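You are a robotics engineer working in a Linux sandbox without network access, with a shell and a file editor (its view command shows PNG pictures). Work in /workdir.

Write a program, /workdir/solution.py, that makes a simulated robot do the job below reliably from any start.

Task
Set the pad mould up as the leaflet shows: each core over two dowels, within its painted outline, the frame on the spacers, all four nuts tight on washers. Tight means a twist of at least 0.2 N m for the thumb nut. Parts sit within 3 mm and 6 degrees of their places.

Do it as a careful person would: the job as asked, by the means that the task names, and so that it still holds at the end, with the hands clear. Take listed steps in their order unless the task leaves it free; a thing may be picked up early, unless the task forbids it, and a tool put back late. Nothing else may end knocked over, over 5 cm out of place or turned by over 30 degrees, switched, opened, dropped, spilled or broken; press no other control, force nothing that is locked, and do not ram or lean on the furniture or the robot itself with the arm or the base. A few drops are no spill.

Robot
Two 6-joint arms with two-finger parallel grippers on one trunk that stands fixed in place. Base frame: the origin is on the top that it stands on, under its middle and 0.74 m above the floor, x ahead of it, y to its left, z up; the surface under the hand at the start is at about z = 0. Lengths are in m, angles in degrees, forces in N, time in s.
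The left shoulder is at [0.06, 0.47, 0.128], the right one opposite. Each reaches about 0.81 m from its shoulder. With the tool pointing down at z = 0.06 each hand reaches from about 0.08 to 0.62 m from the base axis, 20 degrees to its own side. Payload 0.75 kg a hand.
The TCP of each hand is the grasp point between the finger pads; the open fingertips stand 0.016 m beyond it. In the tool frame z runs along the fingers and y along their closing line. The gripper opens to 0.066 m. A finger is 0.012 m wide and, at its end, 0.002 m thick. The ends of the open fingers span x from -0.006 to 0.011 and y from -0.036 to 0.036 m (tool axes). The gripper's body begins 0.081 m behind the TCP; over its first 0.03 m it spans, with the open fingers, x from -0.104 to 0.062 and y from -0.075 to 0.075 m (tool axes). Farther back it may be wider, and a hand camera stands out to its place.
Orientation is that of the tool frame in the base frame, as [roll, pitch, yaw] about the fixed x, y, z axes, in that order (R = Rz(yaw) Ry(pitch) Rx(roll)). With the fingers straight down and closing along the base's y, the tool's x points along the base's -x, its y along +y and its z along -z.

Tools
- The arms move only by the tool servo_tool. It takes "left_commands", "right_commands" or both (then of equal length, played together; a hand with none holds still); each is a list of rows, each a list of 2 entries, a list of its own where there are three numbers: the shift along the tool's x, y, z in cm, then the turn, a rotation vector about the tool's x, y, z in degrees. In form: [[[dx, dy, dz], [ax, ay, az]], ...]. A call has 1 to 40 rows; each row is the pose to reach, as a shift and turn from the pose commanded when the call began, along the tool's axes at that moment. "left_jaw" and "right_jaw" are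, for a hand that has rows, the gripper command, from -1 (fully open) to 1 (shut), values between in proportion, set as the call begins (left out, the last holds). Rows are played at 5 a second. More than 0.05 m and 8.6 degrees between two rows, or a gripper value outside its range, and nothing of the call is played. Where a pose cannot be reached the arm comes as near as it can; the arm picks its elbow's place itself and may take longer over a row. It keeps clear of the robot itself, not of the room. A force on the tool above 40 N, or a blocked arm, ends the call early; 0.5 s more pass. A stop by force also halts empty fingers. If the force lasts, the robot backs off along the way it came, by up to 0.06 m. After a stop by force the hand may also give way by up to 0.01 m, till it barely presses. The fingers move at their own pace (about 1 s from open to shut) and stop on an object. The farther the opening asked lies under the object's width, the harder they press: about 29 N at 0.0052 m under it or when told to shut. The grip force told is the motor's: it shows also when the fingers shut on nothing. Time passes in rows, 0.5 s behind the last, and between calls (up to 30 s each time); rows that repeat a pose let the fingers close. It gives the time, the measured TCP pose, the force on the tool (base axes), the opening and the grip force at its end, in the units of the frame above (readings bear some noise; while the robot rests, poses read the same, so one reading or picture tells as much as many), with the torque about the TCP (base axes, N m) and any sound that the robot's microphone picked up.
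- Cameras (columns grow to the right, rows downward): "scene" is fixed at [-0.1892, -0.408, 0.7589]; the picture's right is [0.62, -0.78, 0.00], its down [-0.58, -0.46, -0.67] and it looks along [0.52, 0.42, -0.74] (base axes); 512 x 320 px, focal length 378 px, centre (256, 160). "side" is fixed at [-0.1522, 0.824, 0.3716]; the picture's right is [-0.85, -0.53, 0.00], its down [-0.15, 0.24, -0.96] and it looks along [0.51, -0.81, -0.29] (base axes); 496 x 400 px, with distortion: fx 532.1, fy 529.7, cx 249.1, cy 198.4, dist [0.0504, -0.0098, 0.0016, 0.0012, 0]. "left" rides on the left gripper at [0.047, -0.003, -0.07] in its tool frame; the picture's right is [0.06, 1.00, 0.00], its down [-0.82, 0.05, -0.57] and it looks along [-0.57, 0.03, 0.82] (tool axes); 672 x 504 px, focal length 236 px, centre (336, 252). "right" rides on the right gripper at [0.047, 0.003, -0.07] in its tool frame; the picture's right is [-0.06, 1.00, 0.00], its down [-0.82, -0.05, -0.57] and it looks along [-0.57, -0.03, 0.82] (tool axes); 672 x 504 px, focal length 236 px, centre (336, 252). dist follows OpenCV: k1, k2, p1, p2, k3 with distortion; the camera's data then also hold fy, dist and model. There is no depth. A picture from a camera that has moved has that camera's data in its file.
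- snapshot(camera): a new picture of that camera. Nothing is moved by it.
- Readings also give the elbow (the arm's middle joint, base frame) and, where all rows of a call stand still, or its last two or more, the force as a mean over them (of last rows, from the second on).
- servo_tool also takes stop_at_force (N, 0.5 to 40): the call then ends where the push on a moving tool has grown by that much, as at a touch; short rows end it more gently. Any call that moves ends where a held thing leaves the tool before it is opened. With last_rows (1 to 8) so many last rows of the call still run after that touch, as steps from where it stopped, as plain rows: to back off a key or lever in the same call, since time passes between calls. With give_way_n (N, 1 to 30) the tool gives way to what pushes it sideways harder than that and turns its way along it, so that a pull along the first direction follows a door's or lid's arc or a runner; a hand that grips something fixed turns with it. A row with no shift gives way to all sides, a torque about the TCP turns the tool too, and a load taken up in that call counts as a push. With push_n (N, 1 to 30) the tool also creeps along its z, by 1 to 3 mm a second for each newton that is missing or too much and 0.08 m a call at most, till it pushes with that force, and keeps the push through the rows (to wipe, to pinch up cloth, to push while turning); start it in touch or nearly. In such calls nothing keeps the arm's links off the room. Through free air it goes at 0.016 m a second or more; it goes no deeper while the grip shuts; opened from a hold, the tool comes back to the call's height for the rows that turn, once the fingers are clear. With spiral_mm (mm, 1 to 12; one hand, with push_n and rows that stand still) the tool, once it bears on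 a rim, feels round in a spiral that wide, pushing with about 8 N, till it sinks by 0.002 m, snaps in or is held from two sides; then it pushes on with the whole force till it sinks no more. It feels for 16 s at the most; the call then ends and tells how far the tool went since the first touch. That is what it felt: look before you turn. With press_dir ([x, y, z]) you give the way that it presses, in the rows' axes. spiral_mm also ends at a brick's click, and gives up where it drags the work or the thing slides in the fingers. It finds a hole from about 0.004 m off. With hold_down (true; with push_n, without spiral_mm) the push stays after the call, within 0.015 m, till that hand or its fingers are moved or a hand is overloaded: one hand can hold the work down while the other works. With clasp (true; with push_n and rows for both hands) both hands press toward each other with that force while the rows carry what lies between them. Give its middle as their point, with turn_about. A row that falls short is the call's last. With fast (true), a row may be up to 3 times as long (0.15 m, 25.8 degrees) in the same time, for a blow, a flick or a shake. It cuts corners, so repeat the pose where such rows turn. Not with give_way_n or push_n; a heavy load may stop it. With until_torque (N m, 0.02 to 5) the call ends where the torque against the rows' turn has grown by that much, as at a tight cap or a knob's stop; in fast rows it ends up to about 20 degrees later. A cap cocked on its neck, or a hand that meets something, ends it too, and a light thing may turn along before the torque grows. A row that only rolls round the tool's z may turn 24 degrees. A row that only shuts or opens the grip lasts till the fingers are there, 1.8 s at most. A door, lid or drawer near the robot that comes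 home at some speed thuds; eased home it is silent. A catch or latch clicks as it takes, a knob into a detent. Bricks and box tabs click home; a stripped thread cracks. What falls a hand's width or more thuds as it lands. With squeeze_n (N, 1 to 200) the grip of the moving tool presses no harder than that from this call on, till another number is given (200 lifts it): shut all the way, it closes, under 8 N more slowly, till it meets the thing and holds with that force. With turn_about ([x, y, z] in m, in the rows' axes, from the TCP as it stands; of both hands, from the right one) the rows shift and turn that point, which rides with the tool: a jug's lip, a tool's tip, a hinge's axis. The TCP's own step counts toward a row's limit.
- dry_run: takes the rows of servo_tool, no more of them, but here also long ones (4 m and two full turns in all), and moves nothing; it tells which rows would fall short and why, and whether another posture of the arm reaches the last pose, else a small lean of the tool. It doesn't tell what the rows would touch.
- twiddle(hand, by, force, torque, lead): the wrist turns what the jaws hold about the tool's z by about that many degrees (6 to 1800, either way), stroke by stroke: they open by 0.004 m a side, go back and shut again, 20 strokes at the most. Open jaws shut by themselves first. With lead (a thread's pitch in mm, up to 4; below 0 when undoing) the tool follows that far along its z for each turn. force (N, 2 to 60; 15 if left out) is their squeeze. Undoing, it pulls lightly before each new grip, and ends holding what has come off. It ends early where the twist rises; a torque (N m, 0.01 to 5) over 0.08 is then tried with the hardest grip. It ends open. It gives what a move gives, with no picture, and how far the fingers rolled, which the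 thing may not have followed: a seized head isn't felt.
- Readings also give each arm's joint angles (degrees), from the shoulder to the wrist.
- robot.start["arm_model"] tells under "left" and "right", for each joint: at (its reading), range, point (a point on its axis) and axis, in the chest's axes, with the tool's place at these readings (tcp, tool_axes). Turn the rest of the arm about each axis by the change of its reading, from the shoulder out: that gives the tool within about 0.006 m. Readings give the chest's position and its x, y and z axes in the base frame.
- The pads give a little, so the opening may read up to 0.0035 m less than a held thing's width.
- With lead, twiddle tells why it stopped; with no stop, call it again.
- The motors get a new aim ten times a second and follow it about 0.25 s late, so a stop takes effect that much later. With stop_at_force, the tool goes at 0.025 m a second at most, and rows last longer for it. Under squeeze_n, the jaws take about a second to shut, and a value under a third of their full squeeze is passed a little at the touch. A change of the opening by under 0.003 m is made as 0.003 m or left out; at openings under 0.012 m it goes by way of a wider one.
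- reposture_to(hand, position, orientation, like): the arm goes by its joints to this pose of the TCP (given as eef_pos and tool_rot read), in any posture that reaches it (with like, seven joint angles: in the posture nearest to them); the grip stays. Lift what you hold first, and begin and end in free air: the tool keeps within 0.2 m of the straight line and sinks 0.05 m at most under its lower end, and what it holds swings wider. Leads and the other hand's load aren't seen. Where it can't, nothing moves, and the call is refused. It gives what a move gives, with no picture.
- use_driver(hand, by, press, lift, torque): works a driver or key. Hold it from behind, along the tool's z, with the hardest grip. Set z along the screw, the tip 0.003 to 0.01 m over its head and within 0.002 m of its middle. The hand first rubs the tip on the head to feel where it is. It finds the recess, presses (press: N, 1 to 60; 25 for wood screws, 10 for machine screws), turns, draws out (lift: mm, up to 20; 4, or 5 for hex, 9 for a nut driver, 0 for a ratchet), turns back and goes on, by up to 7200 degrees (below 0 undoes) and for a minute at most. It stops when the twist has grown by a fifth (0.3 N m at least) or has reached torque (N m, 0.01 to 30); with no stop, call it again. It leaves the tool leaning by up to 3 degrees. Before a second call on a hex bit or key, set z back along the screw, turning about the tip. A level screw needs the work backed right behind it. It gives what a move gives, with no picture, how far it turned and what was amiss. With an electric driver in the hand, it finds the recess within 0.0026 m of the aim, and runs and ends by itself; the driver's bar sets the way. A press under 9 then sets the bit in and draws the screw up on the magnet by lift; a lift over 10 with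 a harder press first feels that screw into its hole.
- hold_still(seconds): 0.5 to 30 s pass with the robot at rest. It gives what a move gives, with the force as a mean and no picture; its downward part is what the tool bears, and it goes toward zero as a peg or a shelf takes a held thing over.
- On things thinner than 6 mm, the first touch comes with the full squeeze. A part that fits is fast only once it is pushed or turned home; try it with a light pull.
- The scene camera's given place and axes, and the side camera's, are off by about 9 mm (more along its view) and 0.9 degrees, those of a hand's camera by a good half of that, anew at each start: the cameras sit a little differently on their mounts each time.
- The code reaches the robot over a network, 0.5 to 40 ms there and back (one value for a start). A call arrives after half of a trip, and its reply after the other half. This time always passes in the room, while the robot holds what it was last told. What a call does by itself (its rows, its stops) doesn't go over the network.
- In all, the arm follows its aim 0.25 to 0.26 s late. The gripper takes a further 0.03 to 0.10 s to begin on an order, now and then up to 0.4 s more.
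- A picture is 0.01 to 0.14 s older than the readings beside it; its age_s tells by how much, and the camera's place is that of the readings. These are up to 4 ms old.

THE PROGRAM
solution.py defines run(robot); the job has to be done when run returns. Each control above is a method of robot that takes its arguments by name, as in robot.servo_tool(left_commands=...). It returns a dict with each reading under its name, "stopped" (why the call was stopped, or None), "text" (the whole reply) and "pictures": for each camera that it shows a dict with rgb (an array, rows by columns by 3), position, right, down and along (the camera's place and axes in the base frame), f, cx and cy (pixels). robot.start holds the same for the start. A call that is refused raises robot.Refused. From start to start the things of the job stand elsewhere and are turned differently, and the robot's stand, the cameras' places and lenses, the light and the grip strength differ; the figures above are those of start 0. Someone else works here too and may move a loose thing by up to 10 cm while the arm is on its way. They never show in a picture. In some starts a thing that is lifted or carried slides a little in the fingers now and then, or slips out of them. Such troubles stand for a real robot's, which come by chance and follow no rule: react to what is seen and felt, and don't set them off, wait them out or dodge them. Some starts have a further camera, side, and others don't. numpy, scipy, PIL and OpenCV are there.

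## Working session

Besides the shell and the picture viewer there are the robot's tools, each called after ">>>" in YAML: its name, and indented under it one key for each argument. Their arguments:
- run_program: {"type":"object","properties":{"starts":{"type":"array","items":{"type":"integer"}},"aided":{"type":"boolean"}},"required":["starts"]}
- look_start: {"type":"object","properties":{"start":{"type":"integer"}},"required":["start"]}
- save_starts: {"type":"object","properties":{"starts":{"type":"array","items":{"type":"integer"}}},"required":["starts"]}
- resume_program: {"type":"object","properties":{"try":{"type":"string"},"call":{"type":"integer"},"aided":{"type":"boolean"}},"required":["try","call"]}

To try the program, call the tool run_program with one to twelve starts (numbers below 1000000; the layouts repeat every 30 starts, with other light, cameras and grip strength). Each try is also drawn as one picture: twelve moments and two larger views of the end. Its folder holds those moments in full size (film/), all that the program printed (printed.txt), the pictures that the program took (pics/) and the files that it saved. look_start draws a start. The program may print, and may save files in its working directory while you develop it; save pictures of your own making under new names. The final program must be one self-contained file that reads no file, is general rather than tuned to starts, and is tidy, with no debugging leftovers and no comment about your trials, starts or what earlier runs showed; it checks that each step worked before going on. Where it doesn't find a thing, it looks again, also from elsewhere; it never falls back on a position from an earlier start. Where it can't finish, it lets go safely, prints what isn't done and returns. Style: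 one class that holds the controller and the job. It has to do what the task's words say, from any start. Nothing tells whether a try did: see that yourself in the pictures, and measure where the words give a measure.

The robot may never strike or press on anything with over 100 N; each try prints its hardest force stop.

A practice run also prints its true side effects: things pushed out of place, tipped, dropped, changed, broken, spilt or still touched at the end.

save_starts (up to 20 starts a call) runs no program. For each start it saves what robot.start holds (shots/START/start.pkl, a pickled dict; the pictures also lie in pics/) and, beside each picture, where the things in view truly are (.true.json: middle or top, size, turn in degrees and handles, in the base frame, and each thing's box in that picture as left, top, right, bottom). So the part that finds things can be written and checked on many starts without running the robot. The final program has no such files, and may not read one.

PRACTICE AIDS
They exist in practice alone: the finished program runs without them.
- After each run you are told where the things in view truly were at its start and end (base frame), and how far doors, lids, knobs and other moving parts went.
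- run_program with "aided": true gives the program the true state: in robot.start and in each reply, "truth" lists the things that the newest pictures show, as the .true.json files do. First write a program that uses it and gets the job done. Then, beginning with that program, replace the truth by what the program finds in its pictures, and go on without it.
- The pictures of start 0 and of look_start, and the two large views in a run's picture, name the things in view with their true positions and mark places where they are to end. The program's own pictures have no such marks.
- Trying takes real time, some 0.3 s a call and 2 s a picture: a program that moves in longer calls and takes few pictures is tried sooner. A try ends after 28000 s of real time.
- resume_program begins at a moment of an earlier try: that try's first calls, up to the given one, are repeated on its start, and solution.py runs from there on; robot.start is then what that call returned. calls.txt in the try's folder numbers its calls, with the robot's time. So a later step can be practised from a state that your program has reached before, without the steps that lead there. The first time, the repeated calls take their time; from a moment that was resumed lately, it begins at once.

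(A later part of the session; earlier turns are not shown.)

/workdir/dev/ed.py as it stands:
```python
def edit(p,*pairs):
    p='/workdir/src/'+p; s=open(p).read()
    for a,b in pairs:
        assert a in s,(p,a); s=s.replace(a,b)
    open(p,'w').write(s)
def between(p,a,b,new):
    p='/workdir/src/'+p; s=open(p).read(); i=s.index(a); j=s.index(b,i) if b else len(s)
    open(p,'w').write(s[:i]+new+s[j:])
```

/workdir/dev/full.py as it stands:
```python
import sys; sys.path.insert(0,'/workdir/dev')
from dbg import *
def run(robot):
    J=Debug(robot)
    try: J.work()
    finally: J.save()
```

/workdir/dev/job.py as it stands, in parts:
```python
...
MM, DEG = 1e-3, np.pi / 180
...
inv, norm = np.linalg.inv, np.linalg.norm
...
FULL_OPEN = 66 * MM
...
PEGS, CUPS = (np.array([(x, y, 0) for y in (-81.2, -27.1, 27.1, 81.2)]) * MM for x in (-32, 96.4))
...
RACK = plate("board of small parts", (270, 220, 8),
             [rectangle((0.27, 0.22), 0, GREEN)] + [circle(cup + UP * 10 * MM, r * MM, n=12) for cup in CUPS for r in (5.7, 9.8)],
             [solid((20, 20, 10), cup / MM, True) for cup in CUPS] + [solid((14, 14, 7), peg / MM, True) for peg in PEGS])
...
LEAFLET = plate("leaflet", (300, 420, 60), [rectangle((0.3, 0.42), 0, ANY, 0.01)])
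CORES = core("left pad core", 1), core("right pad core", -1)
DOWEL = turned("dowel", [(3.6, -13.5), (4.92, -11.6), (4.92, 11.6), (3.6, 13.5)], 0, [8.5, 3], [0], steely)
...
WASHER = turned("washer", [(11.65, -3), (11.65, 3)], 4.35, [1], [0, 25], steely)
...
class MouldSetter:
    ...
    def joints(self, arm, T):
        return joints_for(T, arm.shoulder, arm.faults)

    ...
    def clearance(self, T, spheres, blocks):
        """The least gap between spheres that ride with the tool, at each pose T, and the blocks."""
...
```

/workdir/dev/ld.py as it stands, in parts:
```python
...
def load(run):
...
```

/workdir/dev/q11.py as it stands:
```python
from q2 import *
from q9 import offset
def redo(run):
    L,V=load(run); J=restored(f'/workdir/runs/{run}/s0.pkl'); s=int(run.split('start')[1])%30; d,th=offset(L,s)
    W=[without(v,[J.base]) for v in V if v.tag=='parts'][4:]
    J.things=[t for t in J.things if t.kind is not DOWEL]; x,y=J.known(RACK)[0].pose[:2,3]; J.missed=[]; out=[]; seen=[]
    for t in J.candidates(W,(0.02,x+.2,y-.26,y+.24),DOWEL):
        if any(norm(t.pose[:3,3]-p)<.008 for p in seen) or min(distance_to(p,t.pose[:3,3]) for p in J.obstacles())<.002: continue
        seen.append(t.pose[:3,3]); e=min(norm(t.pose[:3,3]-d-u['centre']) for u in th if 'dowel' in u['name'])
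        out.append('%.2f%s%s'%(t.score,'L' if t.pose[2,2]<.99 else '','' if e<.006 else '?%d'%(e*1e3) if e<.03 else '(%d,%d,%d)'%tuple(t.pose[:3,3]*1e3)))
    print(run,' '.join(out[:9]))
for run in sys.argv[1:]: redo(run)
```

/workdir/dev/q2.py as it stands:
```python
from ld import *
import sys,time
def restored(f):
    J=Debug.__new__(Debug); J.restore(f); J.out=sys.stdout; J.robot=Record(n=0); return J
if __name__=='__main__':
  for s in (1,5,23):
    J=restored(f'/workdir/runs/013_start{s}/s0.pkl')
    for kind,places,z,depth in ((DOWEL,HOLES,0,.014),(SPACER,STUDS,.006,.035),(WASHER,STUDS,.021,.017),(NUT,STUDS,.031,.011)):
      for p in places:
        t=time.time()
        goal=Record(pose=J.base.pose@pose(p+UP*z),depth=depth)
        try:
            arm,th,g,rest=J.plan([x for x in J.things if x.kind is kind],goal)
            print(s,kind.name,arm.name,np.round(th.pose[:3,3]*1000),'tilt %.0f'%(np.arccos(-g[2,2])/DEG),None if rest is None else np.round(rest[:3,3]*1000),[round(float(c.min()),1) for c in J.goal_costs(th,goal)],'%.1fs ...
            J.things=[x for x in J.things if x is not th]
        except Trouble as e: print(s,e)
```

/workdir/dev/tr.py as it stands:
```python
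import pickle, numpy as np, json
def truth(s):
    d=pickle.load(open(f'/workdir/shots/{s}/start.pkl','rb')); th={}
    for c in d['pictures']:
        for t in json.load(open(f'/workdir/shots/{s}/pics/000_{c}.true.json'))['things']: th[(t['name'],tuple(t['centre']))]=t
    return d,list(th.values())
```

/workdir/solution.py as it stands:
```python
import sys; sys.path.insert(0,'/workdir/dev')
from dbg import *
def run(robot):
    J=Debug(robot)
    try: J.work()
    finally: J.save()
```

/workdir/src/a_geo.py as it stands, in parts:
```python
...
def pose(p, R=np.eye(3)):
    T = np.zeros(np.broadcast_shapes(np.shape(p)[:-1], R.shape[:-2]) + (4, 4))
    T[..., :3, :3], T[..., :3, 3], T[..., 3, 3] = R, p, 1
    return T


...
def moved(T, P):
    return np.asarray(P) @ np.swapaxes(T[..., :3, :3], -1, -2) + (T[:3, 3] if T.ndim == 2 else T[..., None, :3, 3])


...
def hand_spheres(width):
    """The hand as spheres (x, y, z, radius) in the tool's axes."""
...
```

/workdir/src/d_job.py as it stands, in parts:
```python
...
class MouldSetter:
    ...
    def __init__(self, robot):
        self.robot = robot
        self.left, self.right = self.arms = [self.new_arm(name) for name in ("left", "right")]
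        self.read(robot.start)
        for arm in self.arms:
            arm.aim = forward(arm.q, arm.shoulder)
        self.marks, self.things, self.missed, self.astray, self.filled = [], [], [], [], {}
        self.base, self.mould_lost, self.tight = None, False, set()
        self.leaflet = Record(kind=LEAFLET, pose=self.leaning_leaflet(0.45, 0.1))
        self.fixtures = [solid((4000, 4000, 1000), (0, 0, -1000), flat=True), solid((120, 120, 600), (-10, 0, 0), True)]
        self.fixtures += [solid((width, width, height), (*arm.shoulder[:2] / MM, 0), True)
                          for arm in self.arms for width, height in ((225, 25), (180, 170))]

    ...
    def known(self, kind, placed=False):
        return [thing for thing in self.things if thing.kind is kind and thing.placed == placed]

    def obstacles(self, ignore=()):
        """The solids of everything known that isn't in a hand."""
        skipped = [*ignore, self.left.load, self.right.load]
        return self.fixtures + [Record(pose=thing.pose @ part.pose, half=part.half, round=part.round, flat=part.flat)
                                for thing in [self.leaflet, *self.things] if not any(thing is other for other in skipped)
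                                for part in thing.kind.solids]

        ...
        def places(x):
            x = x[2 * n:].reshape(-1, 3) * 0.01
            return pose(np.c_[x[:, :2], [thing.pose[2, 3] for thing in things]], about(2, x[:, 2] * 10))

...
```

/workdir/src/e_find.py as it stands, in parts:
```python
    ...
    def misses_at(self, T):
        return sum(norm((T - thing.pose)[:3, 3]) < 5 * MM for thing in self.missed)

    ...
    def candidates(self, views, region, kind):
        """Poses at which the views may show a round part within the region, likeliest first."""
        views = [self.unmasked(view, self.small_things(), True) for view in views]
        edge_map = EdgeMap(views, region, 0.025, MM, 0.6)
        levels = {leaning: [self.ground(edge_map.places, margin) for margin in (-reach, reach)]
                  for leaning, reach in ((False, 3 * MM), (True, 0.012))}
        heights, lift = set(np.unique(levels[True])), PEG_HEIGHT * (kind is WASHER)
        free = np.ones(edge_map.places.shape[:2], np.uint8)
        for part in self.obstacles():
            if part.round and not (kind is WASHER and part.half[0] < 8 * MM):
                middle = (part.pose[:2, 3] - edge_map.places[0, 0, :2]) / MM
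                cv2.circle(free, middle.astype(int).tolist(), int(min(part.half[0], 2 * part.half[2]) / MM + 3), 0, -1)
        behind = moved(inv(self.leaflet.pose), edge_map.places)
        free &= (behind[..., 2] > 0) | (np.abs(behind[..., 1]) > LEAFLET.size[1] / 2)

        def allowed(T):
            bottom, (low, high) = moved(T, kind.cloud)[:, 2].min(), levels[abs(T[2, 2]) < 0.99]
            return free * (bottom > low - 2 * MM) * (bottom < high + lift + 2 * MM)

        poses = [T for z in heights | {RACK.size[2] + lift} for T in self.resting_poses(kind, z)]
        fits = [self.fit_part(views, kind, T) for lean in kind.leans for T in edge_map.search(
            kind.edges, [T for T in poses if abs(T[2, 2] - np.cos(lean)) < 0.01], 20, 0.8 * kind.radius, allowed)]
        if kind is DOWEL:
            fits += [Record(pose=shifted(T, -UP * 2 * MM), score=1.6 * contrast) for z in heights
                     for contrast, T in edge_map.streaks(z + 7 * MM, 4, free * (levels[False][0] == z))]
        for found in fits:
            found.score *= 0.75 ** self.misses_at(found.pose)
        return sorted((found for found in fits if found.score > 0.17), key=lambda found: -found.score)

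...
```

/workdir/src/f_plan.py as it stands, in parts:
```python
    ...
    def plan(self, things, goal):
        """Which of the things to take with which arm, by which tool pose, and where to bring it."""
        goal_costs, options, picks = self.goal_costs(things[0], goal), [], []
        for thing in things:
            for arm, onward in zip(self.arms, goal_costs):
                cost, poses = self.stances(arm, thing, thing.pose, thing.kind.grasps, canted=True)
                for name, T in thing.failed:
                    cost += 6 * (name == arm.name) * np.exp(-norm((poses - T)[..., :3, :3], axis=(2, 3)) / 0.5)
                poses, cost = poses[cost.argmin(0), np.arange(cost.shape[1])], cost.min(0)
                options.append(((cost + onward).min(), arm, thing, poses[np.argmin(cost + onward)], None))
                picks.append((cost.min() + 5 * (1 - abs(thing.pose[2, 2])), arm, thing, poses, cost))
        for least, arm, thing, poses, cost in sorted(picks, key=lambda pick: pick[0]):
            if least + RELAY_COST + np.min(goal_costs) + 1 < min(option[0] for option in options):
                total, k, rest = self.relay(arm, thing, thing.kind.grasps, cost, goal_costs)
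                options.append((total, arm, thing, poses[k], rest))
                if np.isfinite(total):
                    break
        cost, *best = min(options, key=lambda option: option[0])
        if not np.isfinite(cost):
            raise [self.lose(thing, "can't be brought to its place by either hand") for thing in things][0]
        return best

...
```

View /workdir/v/t.png

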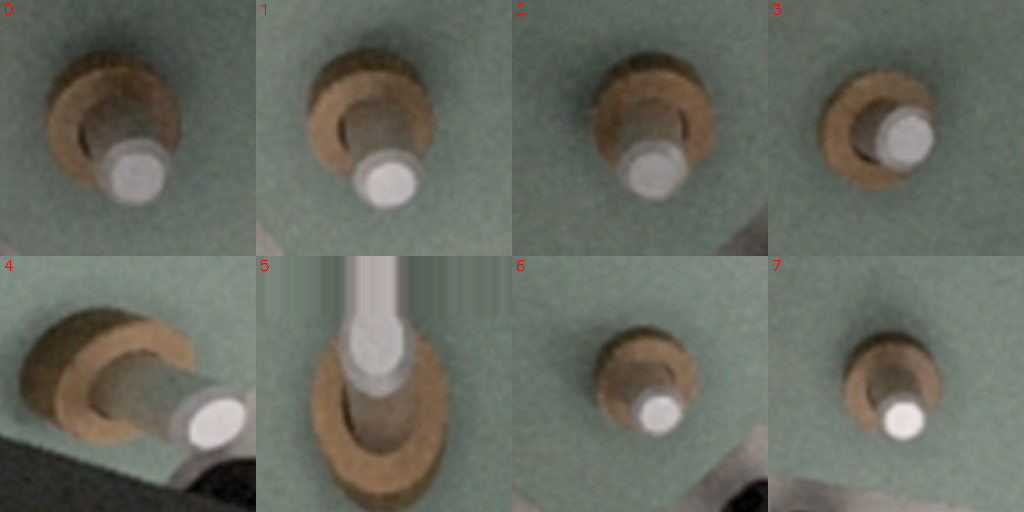

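```bash
cd /workdir/dev && cat q9.py | head -20; ls ../shots | tr '\n' ' '; python3 - <<'E'
import json,glob,numpy as np
for s in range(30):
    T={}
    for f in glob.glob(f'/workdir/shots/{s}/pics/*.true.json')+glob.glob(f'/workdir/shots/{s}/*.true.json'):
        d=json.load(open(f)); d=d if isinstance(d,list) else d.get('things',d)
        for t in d:
            c=t.get('centre') or t.get('middle'); T[(t['name'],tuple(np.round(c,3)))]=t
    print(s,[tuple(int(round(x*1000)) for x in k[1]) for k in T if 'dowel' in k[0]])
E
```

```text
from ld import *
from tr import truth
def offset(L,s):
    th=truth(s)[1]; b=[t for t in th if t['name']=='mould base'][0]
    return np.r_[L['base'][:2,3]-b['centre'][:2],0],th
if __name__=='__main__':
  ims=[]
  for run in sys.argv[1:]:
    s=int(run.split('start')[1])%30; L,V=load(run); d,th=offset(L,s)
    for t in th:
        if 'dowel' in t['name'] and t['tilt']>3:
            c=np.array(t['centre'])+d
            W=sorted([v for v in V if v.tag=='parts' and in_sight(v,*project(v,c))],key=lambda v:norm(v.camera[:3,3]-c))[:6]
            ims+=[overlay(v,[],3,(c,28),1) for v in W]+[np.zeros((168,168,3),np.uint8)]*(6-len(W))
  grid(ims,6,'t')
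0 1 10 11 12 13 14 15 16 17 18 19 2 20 21 22 23 24 25 26 27 28 29 3 4 5 6 7 8 9 0 [(489, -63, 14), (467, -250, 22), (328, -312, 5), (497, -136, 14)]
1 [(206, -110, 5), (258, -107, 22), (445, -182, 22), (425, -248, 22)]
2 [(393, -232, 22), (415, -163, 22), (365, -229, 22), (494, -87, 22)]
3 [(191, -56, 5), (376, -230, 22), (320, -194, 22), (436, -180, 22)]
4 [(394, -273, 22), (229, -74, 22), (371, -246, 22), (352, -297, 14)]
5 [(427, -362, 22), (465, -289, 22), (499, -171, 14), (467, -332, 22)]
6 [(418, -170, 22), (477, -175, 22), (478, -56, 5), (355, -154, 22)]
7 [(456, -187, 5), (302, -203, 22), (436, -214, 22), (424, -83, 22)]
8 [(393, -197, 22), (455, -177, 22), (307, -60, 14), (485, -140, 22)]
9 [(417, -228, 22), (390, -266, 22), (404, -298, 14), (500, -75, 5)]
10 [(498, -62, 14), (292, -53, 5), (478, -260, 22), (468, -190, 22)]
11 [(473, -288, 22), (355, -251, 22), (418, -147, 22), (463, -172, 22)]
12 [(453, -238, 22), (425, -264, 22), (451, -100, 22), (398, -156, 22)]
13 [(479, -252, 22), (422, -325, 22), (478, -209, 22), (481, -113, 14)]
14 [(426, -244, 22), (399, -297, 14), (222, -133, 22), (392, -209, 22)]
15 [(479, -272, 22), (355, -208, 22), (487, -79, 22), (288, -130, 22)]
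16 [(457, -236, 22), (468, -267, 22), (356, -271, 22)]
17 [(411, -225, 22), (411, -262, 22), (221, -61, 14), (292, -146, 22)]
18 [(418, -240, 22), (402, -164, 22), (443, -304, 5), (384, -191, 22)]
19 [(508, -275, 5), (497, -184, 14), (504, -102, 9), (402, -206, 22)]
20 [(380, -300, 14), (504, -269, 5), (477, -96, 22), (465, -300, 14)]
21 [(475, -230, 22), (485, -125, 22), (273, -98, 22), (357, -284, 22)]
22 [(209, -112, 22), (349, -257, 22), (447, -265, 14), (380, -237, 22)]
23 [(354, -275, 22), (426, -209, 22), (409, -49, 5), (424, -134, 22)]
24 [(468, -264, 22), (248, -144, 22), (370, -267, 22), (481, -237, 22)]
25 [(272, -111, 14), (487, -133, 22), (468, -286, 22), (507, -199, 5)]
26 [(378, -299, 14), (474, -105, 22), (498, -197, 14), (450, -304, 5)]
27 [(504, -144, 5), (226, -110, 22), (307, -62, 14), (474, -100, 22)]
28 [(500, -146, 14), (409, -215, 22), (387, -180, 22), (420, -287, 22)]
29 [(416, -184, 22), (426, -252, 22), (357, -307, 5), (504, -88, 5)]
```

```bash
cd /workdir/runs && for s in 65 68 70 79 80 82 83; do echo "== $s"; grep -B4 -A5 TROUBLE 030_start$s/notes.txt | grep -vE "sink|mould [0-9]|guide|over \[" | cut -c1-130 | head -26; done
```

```text
== 65
254 TROUBLE the left pad core sticks on its way down
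257   in hand 0.83 [ 0.1 0.  0.1 -0.2 0.5 -0.4] w 50.5
== 68
572 PICK washer left [379.9  0.7  3. ] tilt 0 
575   relocate washer 0.61 0.79 [ 0.7 1. -0.1]
588   at grasp [-0.1 -0.8 1.7] width 0.0
588 TROUBLE the washer isn't between the fingers
610 FOUND washer 0.53 [376.5 -0.8  3. ] lean 0
610 LOOKED washer [380.6  1.7 120. ] 9 2 [[322.0, -258.0, 18.0], [377.0, -1.0, 3.0]]
610 PICK washer left [376.5 -0.8  3. ] tilt 0 
614   relocate washer 0.62 0.75 [ 0.2 0.3 -0.1]
624   at grasp [-0.1 0.6 0.8] width 20.3
== 70
533   in hand 0.60 [ 0.2 -0. -0.1 0.  0.5 0. ] w 21.8
538 PICK washer left [319.1 -30.1  3. ] tilt 0 
541   relocate washer 0.00 0.00 [0. 0. 0.]
541 TROUBLE the washer isn't where it was
561 FOUND washer 0.65 [242.8 -16.4  3. ] lean 0
561 LOOKED washer [319.1 -30.1 120. ] 9 1 [[243.0, -16.0, 3.0]]
561 PICK washer left [242.8 -16.4  3. ] tilt 0 
564   relocate washer 0.66 0.71 [ 0.1 -0. -0. ]
571   at grasp [-0. -0.4 -0. ] width 20.3
== 79
454   seated spacer 0.67 [-0.1 -0.3 -0.1 -0.3 0.2 0. ]
454 STATE p8.pkl
454 TROUBLE the spacer can't be brought to its place by either hand
473 FOUND spacer 0.28 [ 454.2 -273.2  14. ] lean 0
475   relocate spacer 0.59 0.65 [-0.8 -0.5 0. ]
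475 LOOKED spacer [ 451.7 -272.  120. ] 9 1 [[453.0, -274.0, 14.0]]
475 PICK spacer right [ 453.4 -273.7  14. ] tilt 10 
477   relocate spacer 0.52 0.75 [0.6 0.6 0.1]
== 80
1040   in hand 0.78 [ 0.1 0.  0.1 -0.  0.9 -0. ] w 23.9
1050 PICK thumb nut left [249.  27.9  7. ] tilt 0 
1053   relocate thumb nut 0.02 0.05 [-2.8 -0.3 0. ]
1053 TROUBLE the thumb nut isn't where it was
1074 FOUND thumb nut 0.65 [225.2 94.1  7. ] lean 0
1074 LOOKED thumb nut [249.  27.9 120. ] 9 2 [[89.0, -287.0, 7.0], [225.0, 94.0, 7.0]]
1074 PICK thumb nut left [225.2 94.1  7. ] tilt 0 
1077   relocate thumb nut 0.68 0.81 [ 0.5 -0.5 -0.1]
1086   at grasp [ 0.2 0.7 -0.5] width 23.8
== 82
270   seated left pad core 0.66 [ 0.8 0.6 -1.7 -0.  0.1 -0.5]
270 STATE p4.pkl
270 PICK right pad core left [221.9 454.9  8. ] tilt 12 
272   relocate right pad core 0.76 0.95 [-0.1 -0.1 -1.2]
277 TROUBLE the left arm stopped: out of reach
279 PICK right pad core left [221.8 454.8  6.8] tilt 17 
281   relocate right pad core 0.65 0.91 [-0.2 0.3 -0.2]
287 TROUBLE the left arm stopped: out of reach
289 PICK right pad core left [221.6 455.2  6.6] tilt 21 
291   relocate right pad core 0.70 0.83 [ 0.2 -0.1 -0.3]
297 TROUBLE the left arm stopped: out of reach
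299 PICK right pad core left [221.8 455.  6.3] tilt 26 
301   relocate right pad core 0.75 0.89 [ 0.2 -0.  0.7]
306 TROUBLE the left arm stopped: out of reach
308 PICK right pad core left [222. 455.  7.] tilt 17 [380. 70.  0.]
310   relocate right pad core 0.86 0.96 [-0.3 -0.2 -0.2]
316 TROUBLE the left arm stopped: out of reach
318 PICK right pad core left [221.7 454.8  6.8] tilt 15 
320   relocate right pad core 0.58 0.82 [ 0.4 0.1 -0.3]
326   at grasp [ 0.3 0.1 -0.4] width 52.1
327   in hand 0.64 [-0.1 -0.8 -0.1 -0.2 1.7 -0.3] w 52.1
330   in hand 0.68 [-0. -0. -0.3 -0.5 -0.1 -0.2] w 52.1
--
804   seated thumb nut 0.62 [-0.3 0.5 -5.2 -0.3 -0.2 0. ]
804 STATE p15.pkl
804 PICK thumb nut right [ 103.9 -266.5  7. ] tilt 35 
== 83
358   in hand 0.40 [ 0.1 -0. -0.1 -0.  0.  0. ] w 16.0
365 PICK spacer left [349.6  0.2  6. ] tilt 0 
368   relocate spacer 0.00 0.00 [0. 0. 0.]
368 TROUBLE the spacer isn't where it was
388 FOUND spacer 0.65 [421.8 -7.7  6. ] lean 0
388 LOOKED spacer [349.6  0.2 120. ] 9 2 [[438.0, -97.0, 14.0], [422.0, -8.0, 6.0]]
388 PICK spacer left [421.8 -7.7  6. ] tilt 10 
391   relocate spacer 0.49 0.71 [-0.2 0.4 0.1]
399   at grasp [0.5 0.2 0.6] width 16.0
--
522 PICK washer left [ 271.7 -150.3  18. ] tilt 25 
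525   relocate washer 0.77 0.84 [-0.2 0.3 0.1]
536   at grasp [-0.7 0.7 -0.2] width 22.1
537   in hand 0.91 [-0.3 0.  0.1 -0.  0.3 0. ] w 22.1
538 TROUBLE the washer can't be put in as it is held
538 TROUBLE the washer can't be put in as it is held
540   in hand 0.78 [-0. 0. -0. -0. 0. 0.] w 22.1
545 PICK washer left [ 271.7 -150.7  18.1] tilt 25 
548   relocate washer 0.78 0.86 [-0.3 0.2 0. ]
558   at grasp [-0.8 -0.4 0.3] width 22.1
```

```bash
cd /workdir/dev && cat q18.py; grep -E "STOPPED|out of reach" ../runs/030_start82/printed.txt | head; cat > q23.py <<'E'
from q2 import *
L,V=load('030_start82')
J=restored('/workdir/runs/030_start82/p5.pkl')
th=[t for t in J.things if t.kind is CORES[1]][0]
foot=J.fixtures[2:4]
for n,T in th.failed:
    sp=hand_spheres(FULL_OPEN)
    print(np.round(T[:3,3]*1000),'x',T[:3,0],'z',T[:3,2],'q',np.round(J.joints(J.left,T)/DEG), [round(float(J.clearance(T[None],sp,[f])[0])*1000) for f in foot])
print(J.left.shoulder)
print(np.round(hand_spheres(FULL_OPEN)*1000).astype(int).tolist())
E
python3 q23.py
```

```text
from q2 import *; from tr import truth
import job
def world(s):
    d,th=truth(s); J=Debug.__new__(Debug); J.out=sys.stdout; MouldSetter.__init__(J,Record(start=d,n=0)); J.leaflet.pose=J.leaning_leaflet(.52,.1)
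    for t in th:
        c=np.array(t['centre']); yaw=t['yaw']*DEG if 'yaw' in t else t['turn']*DEG
        for k in (BASE,FRAME,*CORES):
            if k.name==t['name']:
                mid=(k.cloud.min(0)+k.cloud.max(0))/2*[1,1,0]
                z={BASE.name:.02,FRAME.name:.014}.get(k.name,.008); T=flat(c[0],c[1],z,yaw)@pose(-mid); x=J.add(k,T)
                if k is BASE: J.base=x
    f=J.known(FRAME)[0].pose; b=J.base.pose; J.add(BOARD,flat(.35,.38,.008,0))
    J.leaflet.pose=J.leaning_leaflet(b[0,3]+.19,b[1,3])
    return J
if __name__=='__main__':
  for s in map(int,sys.argv[1:]):
    J=world(s); out=[]
    for g in PLACES[4:6]+PLACES[10:11]:
        try:
            arm,th,T,rest=J.plan(J.known(g.kind),g); gap=J.clearance(T[None],hand_spheres(J.opening(g.kind)),J.fixtures[3:4])[0]
            out.append('%s t%.0f c%.0f g%.0f%s'%(arm.name[0],np.arccos(-T[2,2])/DEG,np.arcsin(T[2,1])/DEG,gap*1e3,' R' if rest is not None else '')); th.pose=J.base.pose@g.pose; th.placed=True
        except Trouble as e: out.append('FAIL')
    print(s,' | '.join(out))
Trying again: the left arm stopped: out of reach.
Trying again: the left arm stopped: out of reach.
Trying again: the left arm stopped: out of reach.
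Trying again: the left arm stopped: out of reach.
Trying again: the left arm stopped: out of reach.
[224. 467.  30.] x [-0.02 -0.98 -0.17] z [-0.13  0.17 -0.98] q [ -11.  -15.  149.   12.   59. -101.] [12, 9]
[224. 460.  29.] x [0.03 0.97 0.26] z [-0.13  0.26 -0.96] q [-18. -13. 149.  16.  60.  70.] [12, 10]
[224. 465.  31.] x [-0.03 -0.94 -0.34] z [-0.13  0.34 -0.93] q [ -21.  -12.  148.   20.   62. -115.] [12, 10]
[223. 459.  28.] x [0.05 0.91 0.42] z [-0.12  0.42 -0.9 ] q [-27.  -9. 147.  23.  64.  57.] [12, 13]
[224. 472.  29.] x [ 0.04 -0.97  0.26] z [-0.12 -0.26 -0.96] q [ 16. -14. 149. -13.  59. -60.] [12, 9]
[224. 461.  31.] x [0.03 0.99 0.17] z [-0.2   0.17 -0.96] q [-12. -12. 146.  10.  62.  80.] [14, 16]
[0.06 0.47 0.13]
[[0, -34, 15, 1], [0, 34, 15, 1], [3, -34, 15, 1], [3, 34, 15, 1], [7, -34, 15, 1], [7, 34, 15, 1], [-1, -35, 12, 2], [-1, 35, 12, 2], [3, -35, 12, 2], [3, 35, 12, 2], [7, -35, 12, 2], [7, 35, 12, 2], [-1, -36, 9, 2], [-1, 36, 9, 2], [3, -36, 9, 2], [3, 36, 9, 2], [7, -36, 9, 2], [7, 36, 9, 2], [-2, -37, 5, 3], [-2, 37, 5, 3], [3, -37, 5, 3], [3, 37, 5, 3], [8, -37, 5, 3], [8, 37, 5, 3], [-3, -38, 0, 3], [-3, 38, 0, 3], [2, -38, 0, 3], [2, 38, 0, 3], [8, -38, 0, 3], [8, 38, 0, 3], [-5, -40, -6, 4], [-5, 40, -6, 4], [2, -40, -6, 4], [2, 40, -6, 4], [8, -40, -6, 4], [8, 40, -6, 4], [-6, -41, -12, 5], [-6, 41, -12, 5], [1, -41, -12, 5], [1, 41, -12, 5], [8, -41, -12, 5], [8, 41, -12, 5], [-7, -43, -19, 6], [-7, 43, -19, 6], [1, -43, -19, 6], [1, 43, -19, 6], [9, -43, -19, 6], [9, 43, -19, 6], [-9, -45, -27, 8], [-9, 45, -27, 8], [2, -45, -27, 8], [2, 45, -27, 8], [13, -45, -27, 8], [13, 45, -27, 8], [-10, -48, -36, 10], [-10, 48, -36, 10], [4, -48, -36, 10], [4, 48, -36, 10], [17, -48, -36, 10], [17, 48, -36, 10], [-13, -50, -46, 10], [-13, 50, -46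, 10], [5, -50, -46, 10], [5, 50, -46, 10], [23, -50, -46, 10], [23, 50, -46, 10], [-18, -51, -58, 10], [-18, 51, -58, 10], [2, -51, -58, 10], [2, 51, -58, 10], [23, -51, -58, 10], [23, 51, -58, 10], [-17, -60, -92, 18], [-17, -40, -92, 18], [-17, -20, -92, 18], [-17, 0, -92, 18], [-17, 20, -92, 18], [-17, 40, -92, 18], [-17, 60, -92, 18], [18, -60, -92, 18], [18, -40, -92, 18], [18, -20, -92, 18], [18, 0, -92, 18], [18, 20, -92, 18], [18, 40, -92, 18], [18, 60, -92, 18], [51, 0, -75, 14], [-55, 0, -122, 24], [-88, -8, -122, 27], [-88, 8, -122, 27], [0, 0, -130, 38], [0, 0, -165, 38], [0, 0, -200, 38]]
```

```bash
cd /workdir/dev && awk '$1>=500 && $1<=600' ../runs/030_start83/notes.txt | grep -E "PICK|STATE|TROUBLE|in hand|seated|at grasp" | cut -c1-110;  awk '$1>=236 && $1<=275' ../runs/030_start65/notes.txt | cut -c1-110
```

```text
508   at grasp [ 0.1 -0.7 -0.5] width 21.1
509   in hand 0.64 [ 0.4 -0. -0.2 -0. -0.1 0. ] w 21.1
512   in hand 0.58 [ 0. -0.1 -0.2 0. -0.3 0. ] w 20.7
522   seated washer 0.62 [-0.7 0. -0.4 -0.2 -0.1 0. ]
522 STATE p11.pkl
522 PICK washer left [ 271.7 -150.3  18. ] tilt 25 
536   at grasp [-0.7 0.7 -0.2] width 22.1
537   in hand 0.91 [-0.3 0.  0.1 -0.  0.3 0. ] w 22.1
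538 TROUBLE the washer can't be put in as it is held
538 TROUBLE the washer can't be put in as it is held
540   in hand 0.78 [-0. 0. -0. -0. 0. 0.] w 22.1
545 PICK washer left [ 271.7 -150.7  18.1] tilt 25 
558   at grasp [-0.8 -0.4 0.3] width 22.1
559   in hand 0.89 [-0.3 -0.  0.1 -0.  0.4 0. ] w 22.1
562   in hand 0.88 [ 0.2 -0. -0. -0.  0.1 0. ] w 22.1
578   seated washer 0.54 [-0.  0.1 0.7 -0.1 0.1 -0. ]
578 STATE p12.pkl
578 PICK washer right [ 272.5 -258.4  18. ] tilt 0 [310. -20.  3.]
587   at grasp [-0.3 -0.5 -0.5] width 22.1
588   in hand 0.62 [-0.2 0. -0.2 -0. -0.4 0. ] w 22.1
591   in hand 0.61 [ 0.2 0. -0.2 -0. -0.2 -0. ] w 22.1
597 PICK washer left [309.8 -20.7  3. ] tilt 0 
237   in hand 0.84 [ 0.1 -0.  0.1 0. -0. -0. ] w 50.5
237   mould 131 0.98 [-0.3 -0.2 0.7]
251   over [0. 0. 0.] [-1.1 0.5 3.1]
252   sink 12.5 [-0.2 -1.2 13.5] [1.0, -0.9, 1.0]
253   sink 0.5 [ 1.3 -3.5 12.5] [4.5, -9.4, 10.8]
254   sink 0.5 [ 1.3 -3.6 12.4] [2.4, -5.3, 13.2]
254 TROUBLE the left pad core sticks on its way down
257   in hand 0.83 [ 0.1 0.  0.1 -0.2 0.5 -0.4] w 50.5
257   mould 135 0.98 [0.1 0.3 0.9]
262   over [0. 0. 0.] [ 0.  0.3 -0.4]
263   sink 12.5 [-0.7 1.1 9. ] [1.1, -1.4, 0.0]
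264   sink 0.5 [ 0.1 -0.7 1.7] [-0.6, -0.9, 0.6]
268   mould 136 0.99 [-0.3 -0.1 1. ]
268   seated left pad core 0.75 [ 0.5 -0.1 -0.6 0.1 0.  0.1]
268 STATE p4.pkl
268 PICK right pad core left [245.5 379.9  8. ] tilt 0 
270   relocate right pad core 0.75 0.86 [-0.6 0.9 -1. ]
```

```bash
cd /workdir/dev && cat > e1.py <<'E'
from ed import *
between('e_find.py','        free = np.ones(edge_map.places','        def allowed(T):','''        behind, places = moved(inv(self.leaflet.pose), edge_map.places), edge_map.places[..., :2]
        free = (behind[..., 2] > 8 * MM) | (np.abs(behind[..., 1]) > LEAFLET.size[1] / 2)
        for part in self.obstacles():
            if part.round and not (kind is WASHER and part.half[0] < 8 * MM):
                free &= norm(places - part.pose[:2, 3], axis=2) > min(part.half[0], 2 * part.half[2]) + 3 * MM
        cups = np.zeros_like(free)
        for rack in self.known(RACK) if kind is DOWEL else ():
            cups = norm(places[:, :, None] - moved(rack.pose, CUPS)[:, :2], axis=3).min(2) < 4 * MM

''')
edit('e_find.py',("            return free * (bottom > low - 2 * MM) * (bottom < high + lift + 2 * MM)","            return (free | cups & (T[2, 2] > 0.99)) & (bottom > low - 2 * MM) & (bottom < high + lift + 2 * MM)"))
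edit('d_job.py',("(180, 170)","(200, 170)"))
edit('f_plan.py',("thing.kind.grasps, canted=True)","thing.kind.grasps, self.misses_at(thing.pose) > 0, canted=True)"))
E
python3 e1.py; sh mk.sh; python3 q11.py 030_start72 030_start60 030_start65 030_start67 030_start68 030_start70 030_start79 030_start80 030_start82 030_start83; python3 q18.py $(seq 0 29)
```

```text
030_start72 0.51?6 0.25(537,-119,13) 0.17(79,-33,13)
030_start60 0.41L 0.35 0.27 0.23 0.19(530,-110,13)
030_start65 0.46 0.32 0.17
030_start67 0.29L 0.27 0.27 0.19 0.18L(248,-27,25)
030_start68 0.41 0.33
030_start70 0.28 0.26 0.25L
030_start79 0.32 0.23L(238,-29,25) 0.21L(270,-23,25) 0.18
030_start80 0.41 0.32 0.25(234,-310,13) 0.25L 0.24 0.18(132,-231,13)
030_start82 0.24 0.23L(107,54,25) 0.21?7
030_start83 0.34 0.24 0.20L 0.19
0 l t0 c0 g40 | l t5 c0 g40 | l t0 c0 g40
1 l t0 c0 g40 | l t5 c0 g29 | l t0 c0 g40
2 l t0 c0 g40 | l t0 c0 g35 | l t0 c0 g40
3 l t0 c0 g26 | l t12 c-12 g5 | l t0 c0 g40
4 l t5 c0 g40 | l t8 c-7 g16 | l t0 c0 g40
5 l t0 c0 g40 | l t0 c0 g40 | l t0 c0 g40
6 l t5 c0 g40 | l t9 c-7 g12 | l t0 c0 g40
7 l t5 c0 g40 | l t12 c12 g6 | l t0 c0 g40
8 l t0 c0 g40 | l t5 c0 g40 | l t0 c0 g40
9 l t5 c0 g40 | l t5 c0 g40 | l t0 c0 g40
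10 l t0 c0 g40 | l t10 c0 g40 | l t0 c0 g40
11 l t0 c0 g40 | l t10 c0 g40 | l t0 c0 g40
12 l t0 c0 g40 | l t10 c0 g12 | l t0 c0 g40
13 l t0 c0 g40 | l t5 c0 g40 | l t0 c0 g40
14 l t0 c0 g40 | l t10 c0 g26 | l t5 c0 g40
15 l t0 c0 g40 | l t5 c0 g40 | l t0 c0 g40
16 l t0 c0 g40 | l t10 c0 g40 | l t0 c0 g40
17 l t0 c0 g40 | l t5 c0 g40 | l t0 c0 g40
18 l t0 c0 g40 | l t0 c0 g31 | l t0 c0 g40
19 l t0 c0 g40 | l t10 c0 g32 | l t0 c0 g40
20 l t0 c0 g40 | l t5 c0 g35 | l t0 c0 g40
21 l t0 c0 g40 | l t5 c0 g40 | l t0 c0 g40
22 l t5 c0 g22 | l t27 c-12 g4 | l t5 c0 g40
23 l t0 c0 g40 | l t10 c0 g18 | l t0 c0 g40
24 l t0 c0 g40 | l t10 c0 g27 | l t0 c0 g40
25 l t0 c0 g40 | l t5 c0 g40 | l t0 c0 g40
26 l t0 c0 g40 | l t0 c0 g18 | l t0 c0 g40
27 l t0 c0 g40 | l t10 c0 g20 | l t0 c0 g40
28 l t0 c0 g40 | l t10 c0 g32 | l t0 c0 g40
29 l t5 c0 g40 | l t0 c0 g31 | l t0 c0 g40
```

```bash
cd /workdir/dev && sed -i "s/if v.tag=='parts'\]\[4:\]/if v.tag=='parts' and v.n<=first][4:]/; s/^    W=\[without/    first=int([l for l in open(f'\/workdir\/runs\/{run}\/notes.txt') if 'FOUND' in l][0].split()[0])\n    W=[without/" q11.py && python3 q11.py 030_start72 030_start60 030_start65 030_start67 030_start68 030_start70 030_start79 030_start80 030_start82 030_start83; cat ../src/a_geo.py | head -60
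```

```text
030_start72 0.48?7 0.43?7 0.38?6 0.35?6 0.29(536,-119,13) 0.24(517,-123,13)
030_start60 0.43 0.40 0.38 0.33L 0.25(531,-110,13) 0.19L(20,55,5)
030_start65 0.52 0.49 0.45 0.44 0.23?7 0.20(472,-191,21) 0.19(132,-379,13)
030_start67 0.55 0.45 0.41L 0.37 0.27(439,5,13) 0.27(455,28,13) 0.26(455,10,13) 0.23(47,29,13) 0.22(467,-92,13)
030_start68 0.43 0.40 0.39 0.36 0.30(429,62,13) 0.20(435,51,13) 0.18(486,-258,13) 0.17(478,61,13)
030_start70 0.53L 0.47 0.41 0.41 0.25?9 0.19(205,-96,13) 0.18(210,-282,13)
030_start79 0.45 0.38 0.21L
030_start80 0.47 0.46 0.42 0.28L
030_start82 0.48 0.47 0.44 0.38?6 0.24L(25,54,5) 0.24?11 0.19(123,-277,13) 0.17?15
030_start83 0.51L 0.46 0.44 0.42 0.20(91,-204,13) 0.18?10
"""Sets up the pad mould: dowels, cores, spacers, clamp frame, washers and thumb nuts.

Lengths are in metres and angles in radians. Poses are 4 x 4 matrices in the base frame.
"""
from collections import Counter
from contextlib import suppress
from functools import partial
from itertools import groupby

import cv2
import numpy as np
from scipy.optimize import least_squares
from scipy.spatial.transform import Rotation

MM, DEG = 1e-3, np.pi / 180
UP = np.array([0.0, 0.0, 1.0])
inv, norm = np.linalg.inv, np.linalg.norm


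class Record:
    """A bundle of named values."""

    def __init__(self, **values):
        vars(self).update(values)


# ---------------------------------------------------------------------------------- geometry

def unit(v):
    return v / (norm(v, axis=-1, keepdims=True) + 1e-12)


def turn(v):
    """Rotation matrices of rotation vectors."""
    v = np.asarray(v, float)
    angle = norm(v, axis=-1)[..., None, None]
    K = (v @ np.cross(np.eye(3), np.eye(3)[:, None]).reshape(3, 9)).reshape(v.shape[:-1] + (3, 3))
    return np.eye(3) + np.sinc(angle / np.pi) * K + np.sinc(angle / np.pi / 2) ** 2 / 2 * K @ K


def about(axis, angle):
    c, s = np.cos(angle), np.sin(angle)
    i, j = (axis + 1) % 3, (axis + 2) % 3
    R = np.zeros(np.shape(angle) + (3, 3))
    R[..., axis, axis], R[..., i, i], R[..., j, j], R[..., j, i], R[..., i, j] = 1, c, c, s, -s
    return R


def pose(p, R=np.eye(3)):
    T = np.zeros(np.broadcast_shapes(np.shape(p)[:-1], R.shape[:-2]) + (4, 4))
    T[..., :3, :3], T[..., :3, 3], T[..., 3, 3] = R, p, 1
    return T


def step(x):
    """Pose of a shift and a rotation vector."""
    return pose(x[..., :3], turn(x[..., 3:]))


def twist(T):
```

```bash
cd /workdir && cp dev/full.py solution.py && df -h /workdir | tail -1
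```

```text
/dev/vda        252G  6.6G   75G   9% /
```

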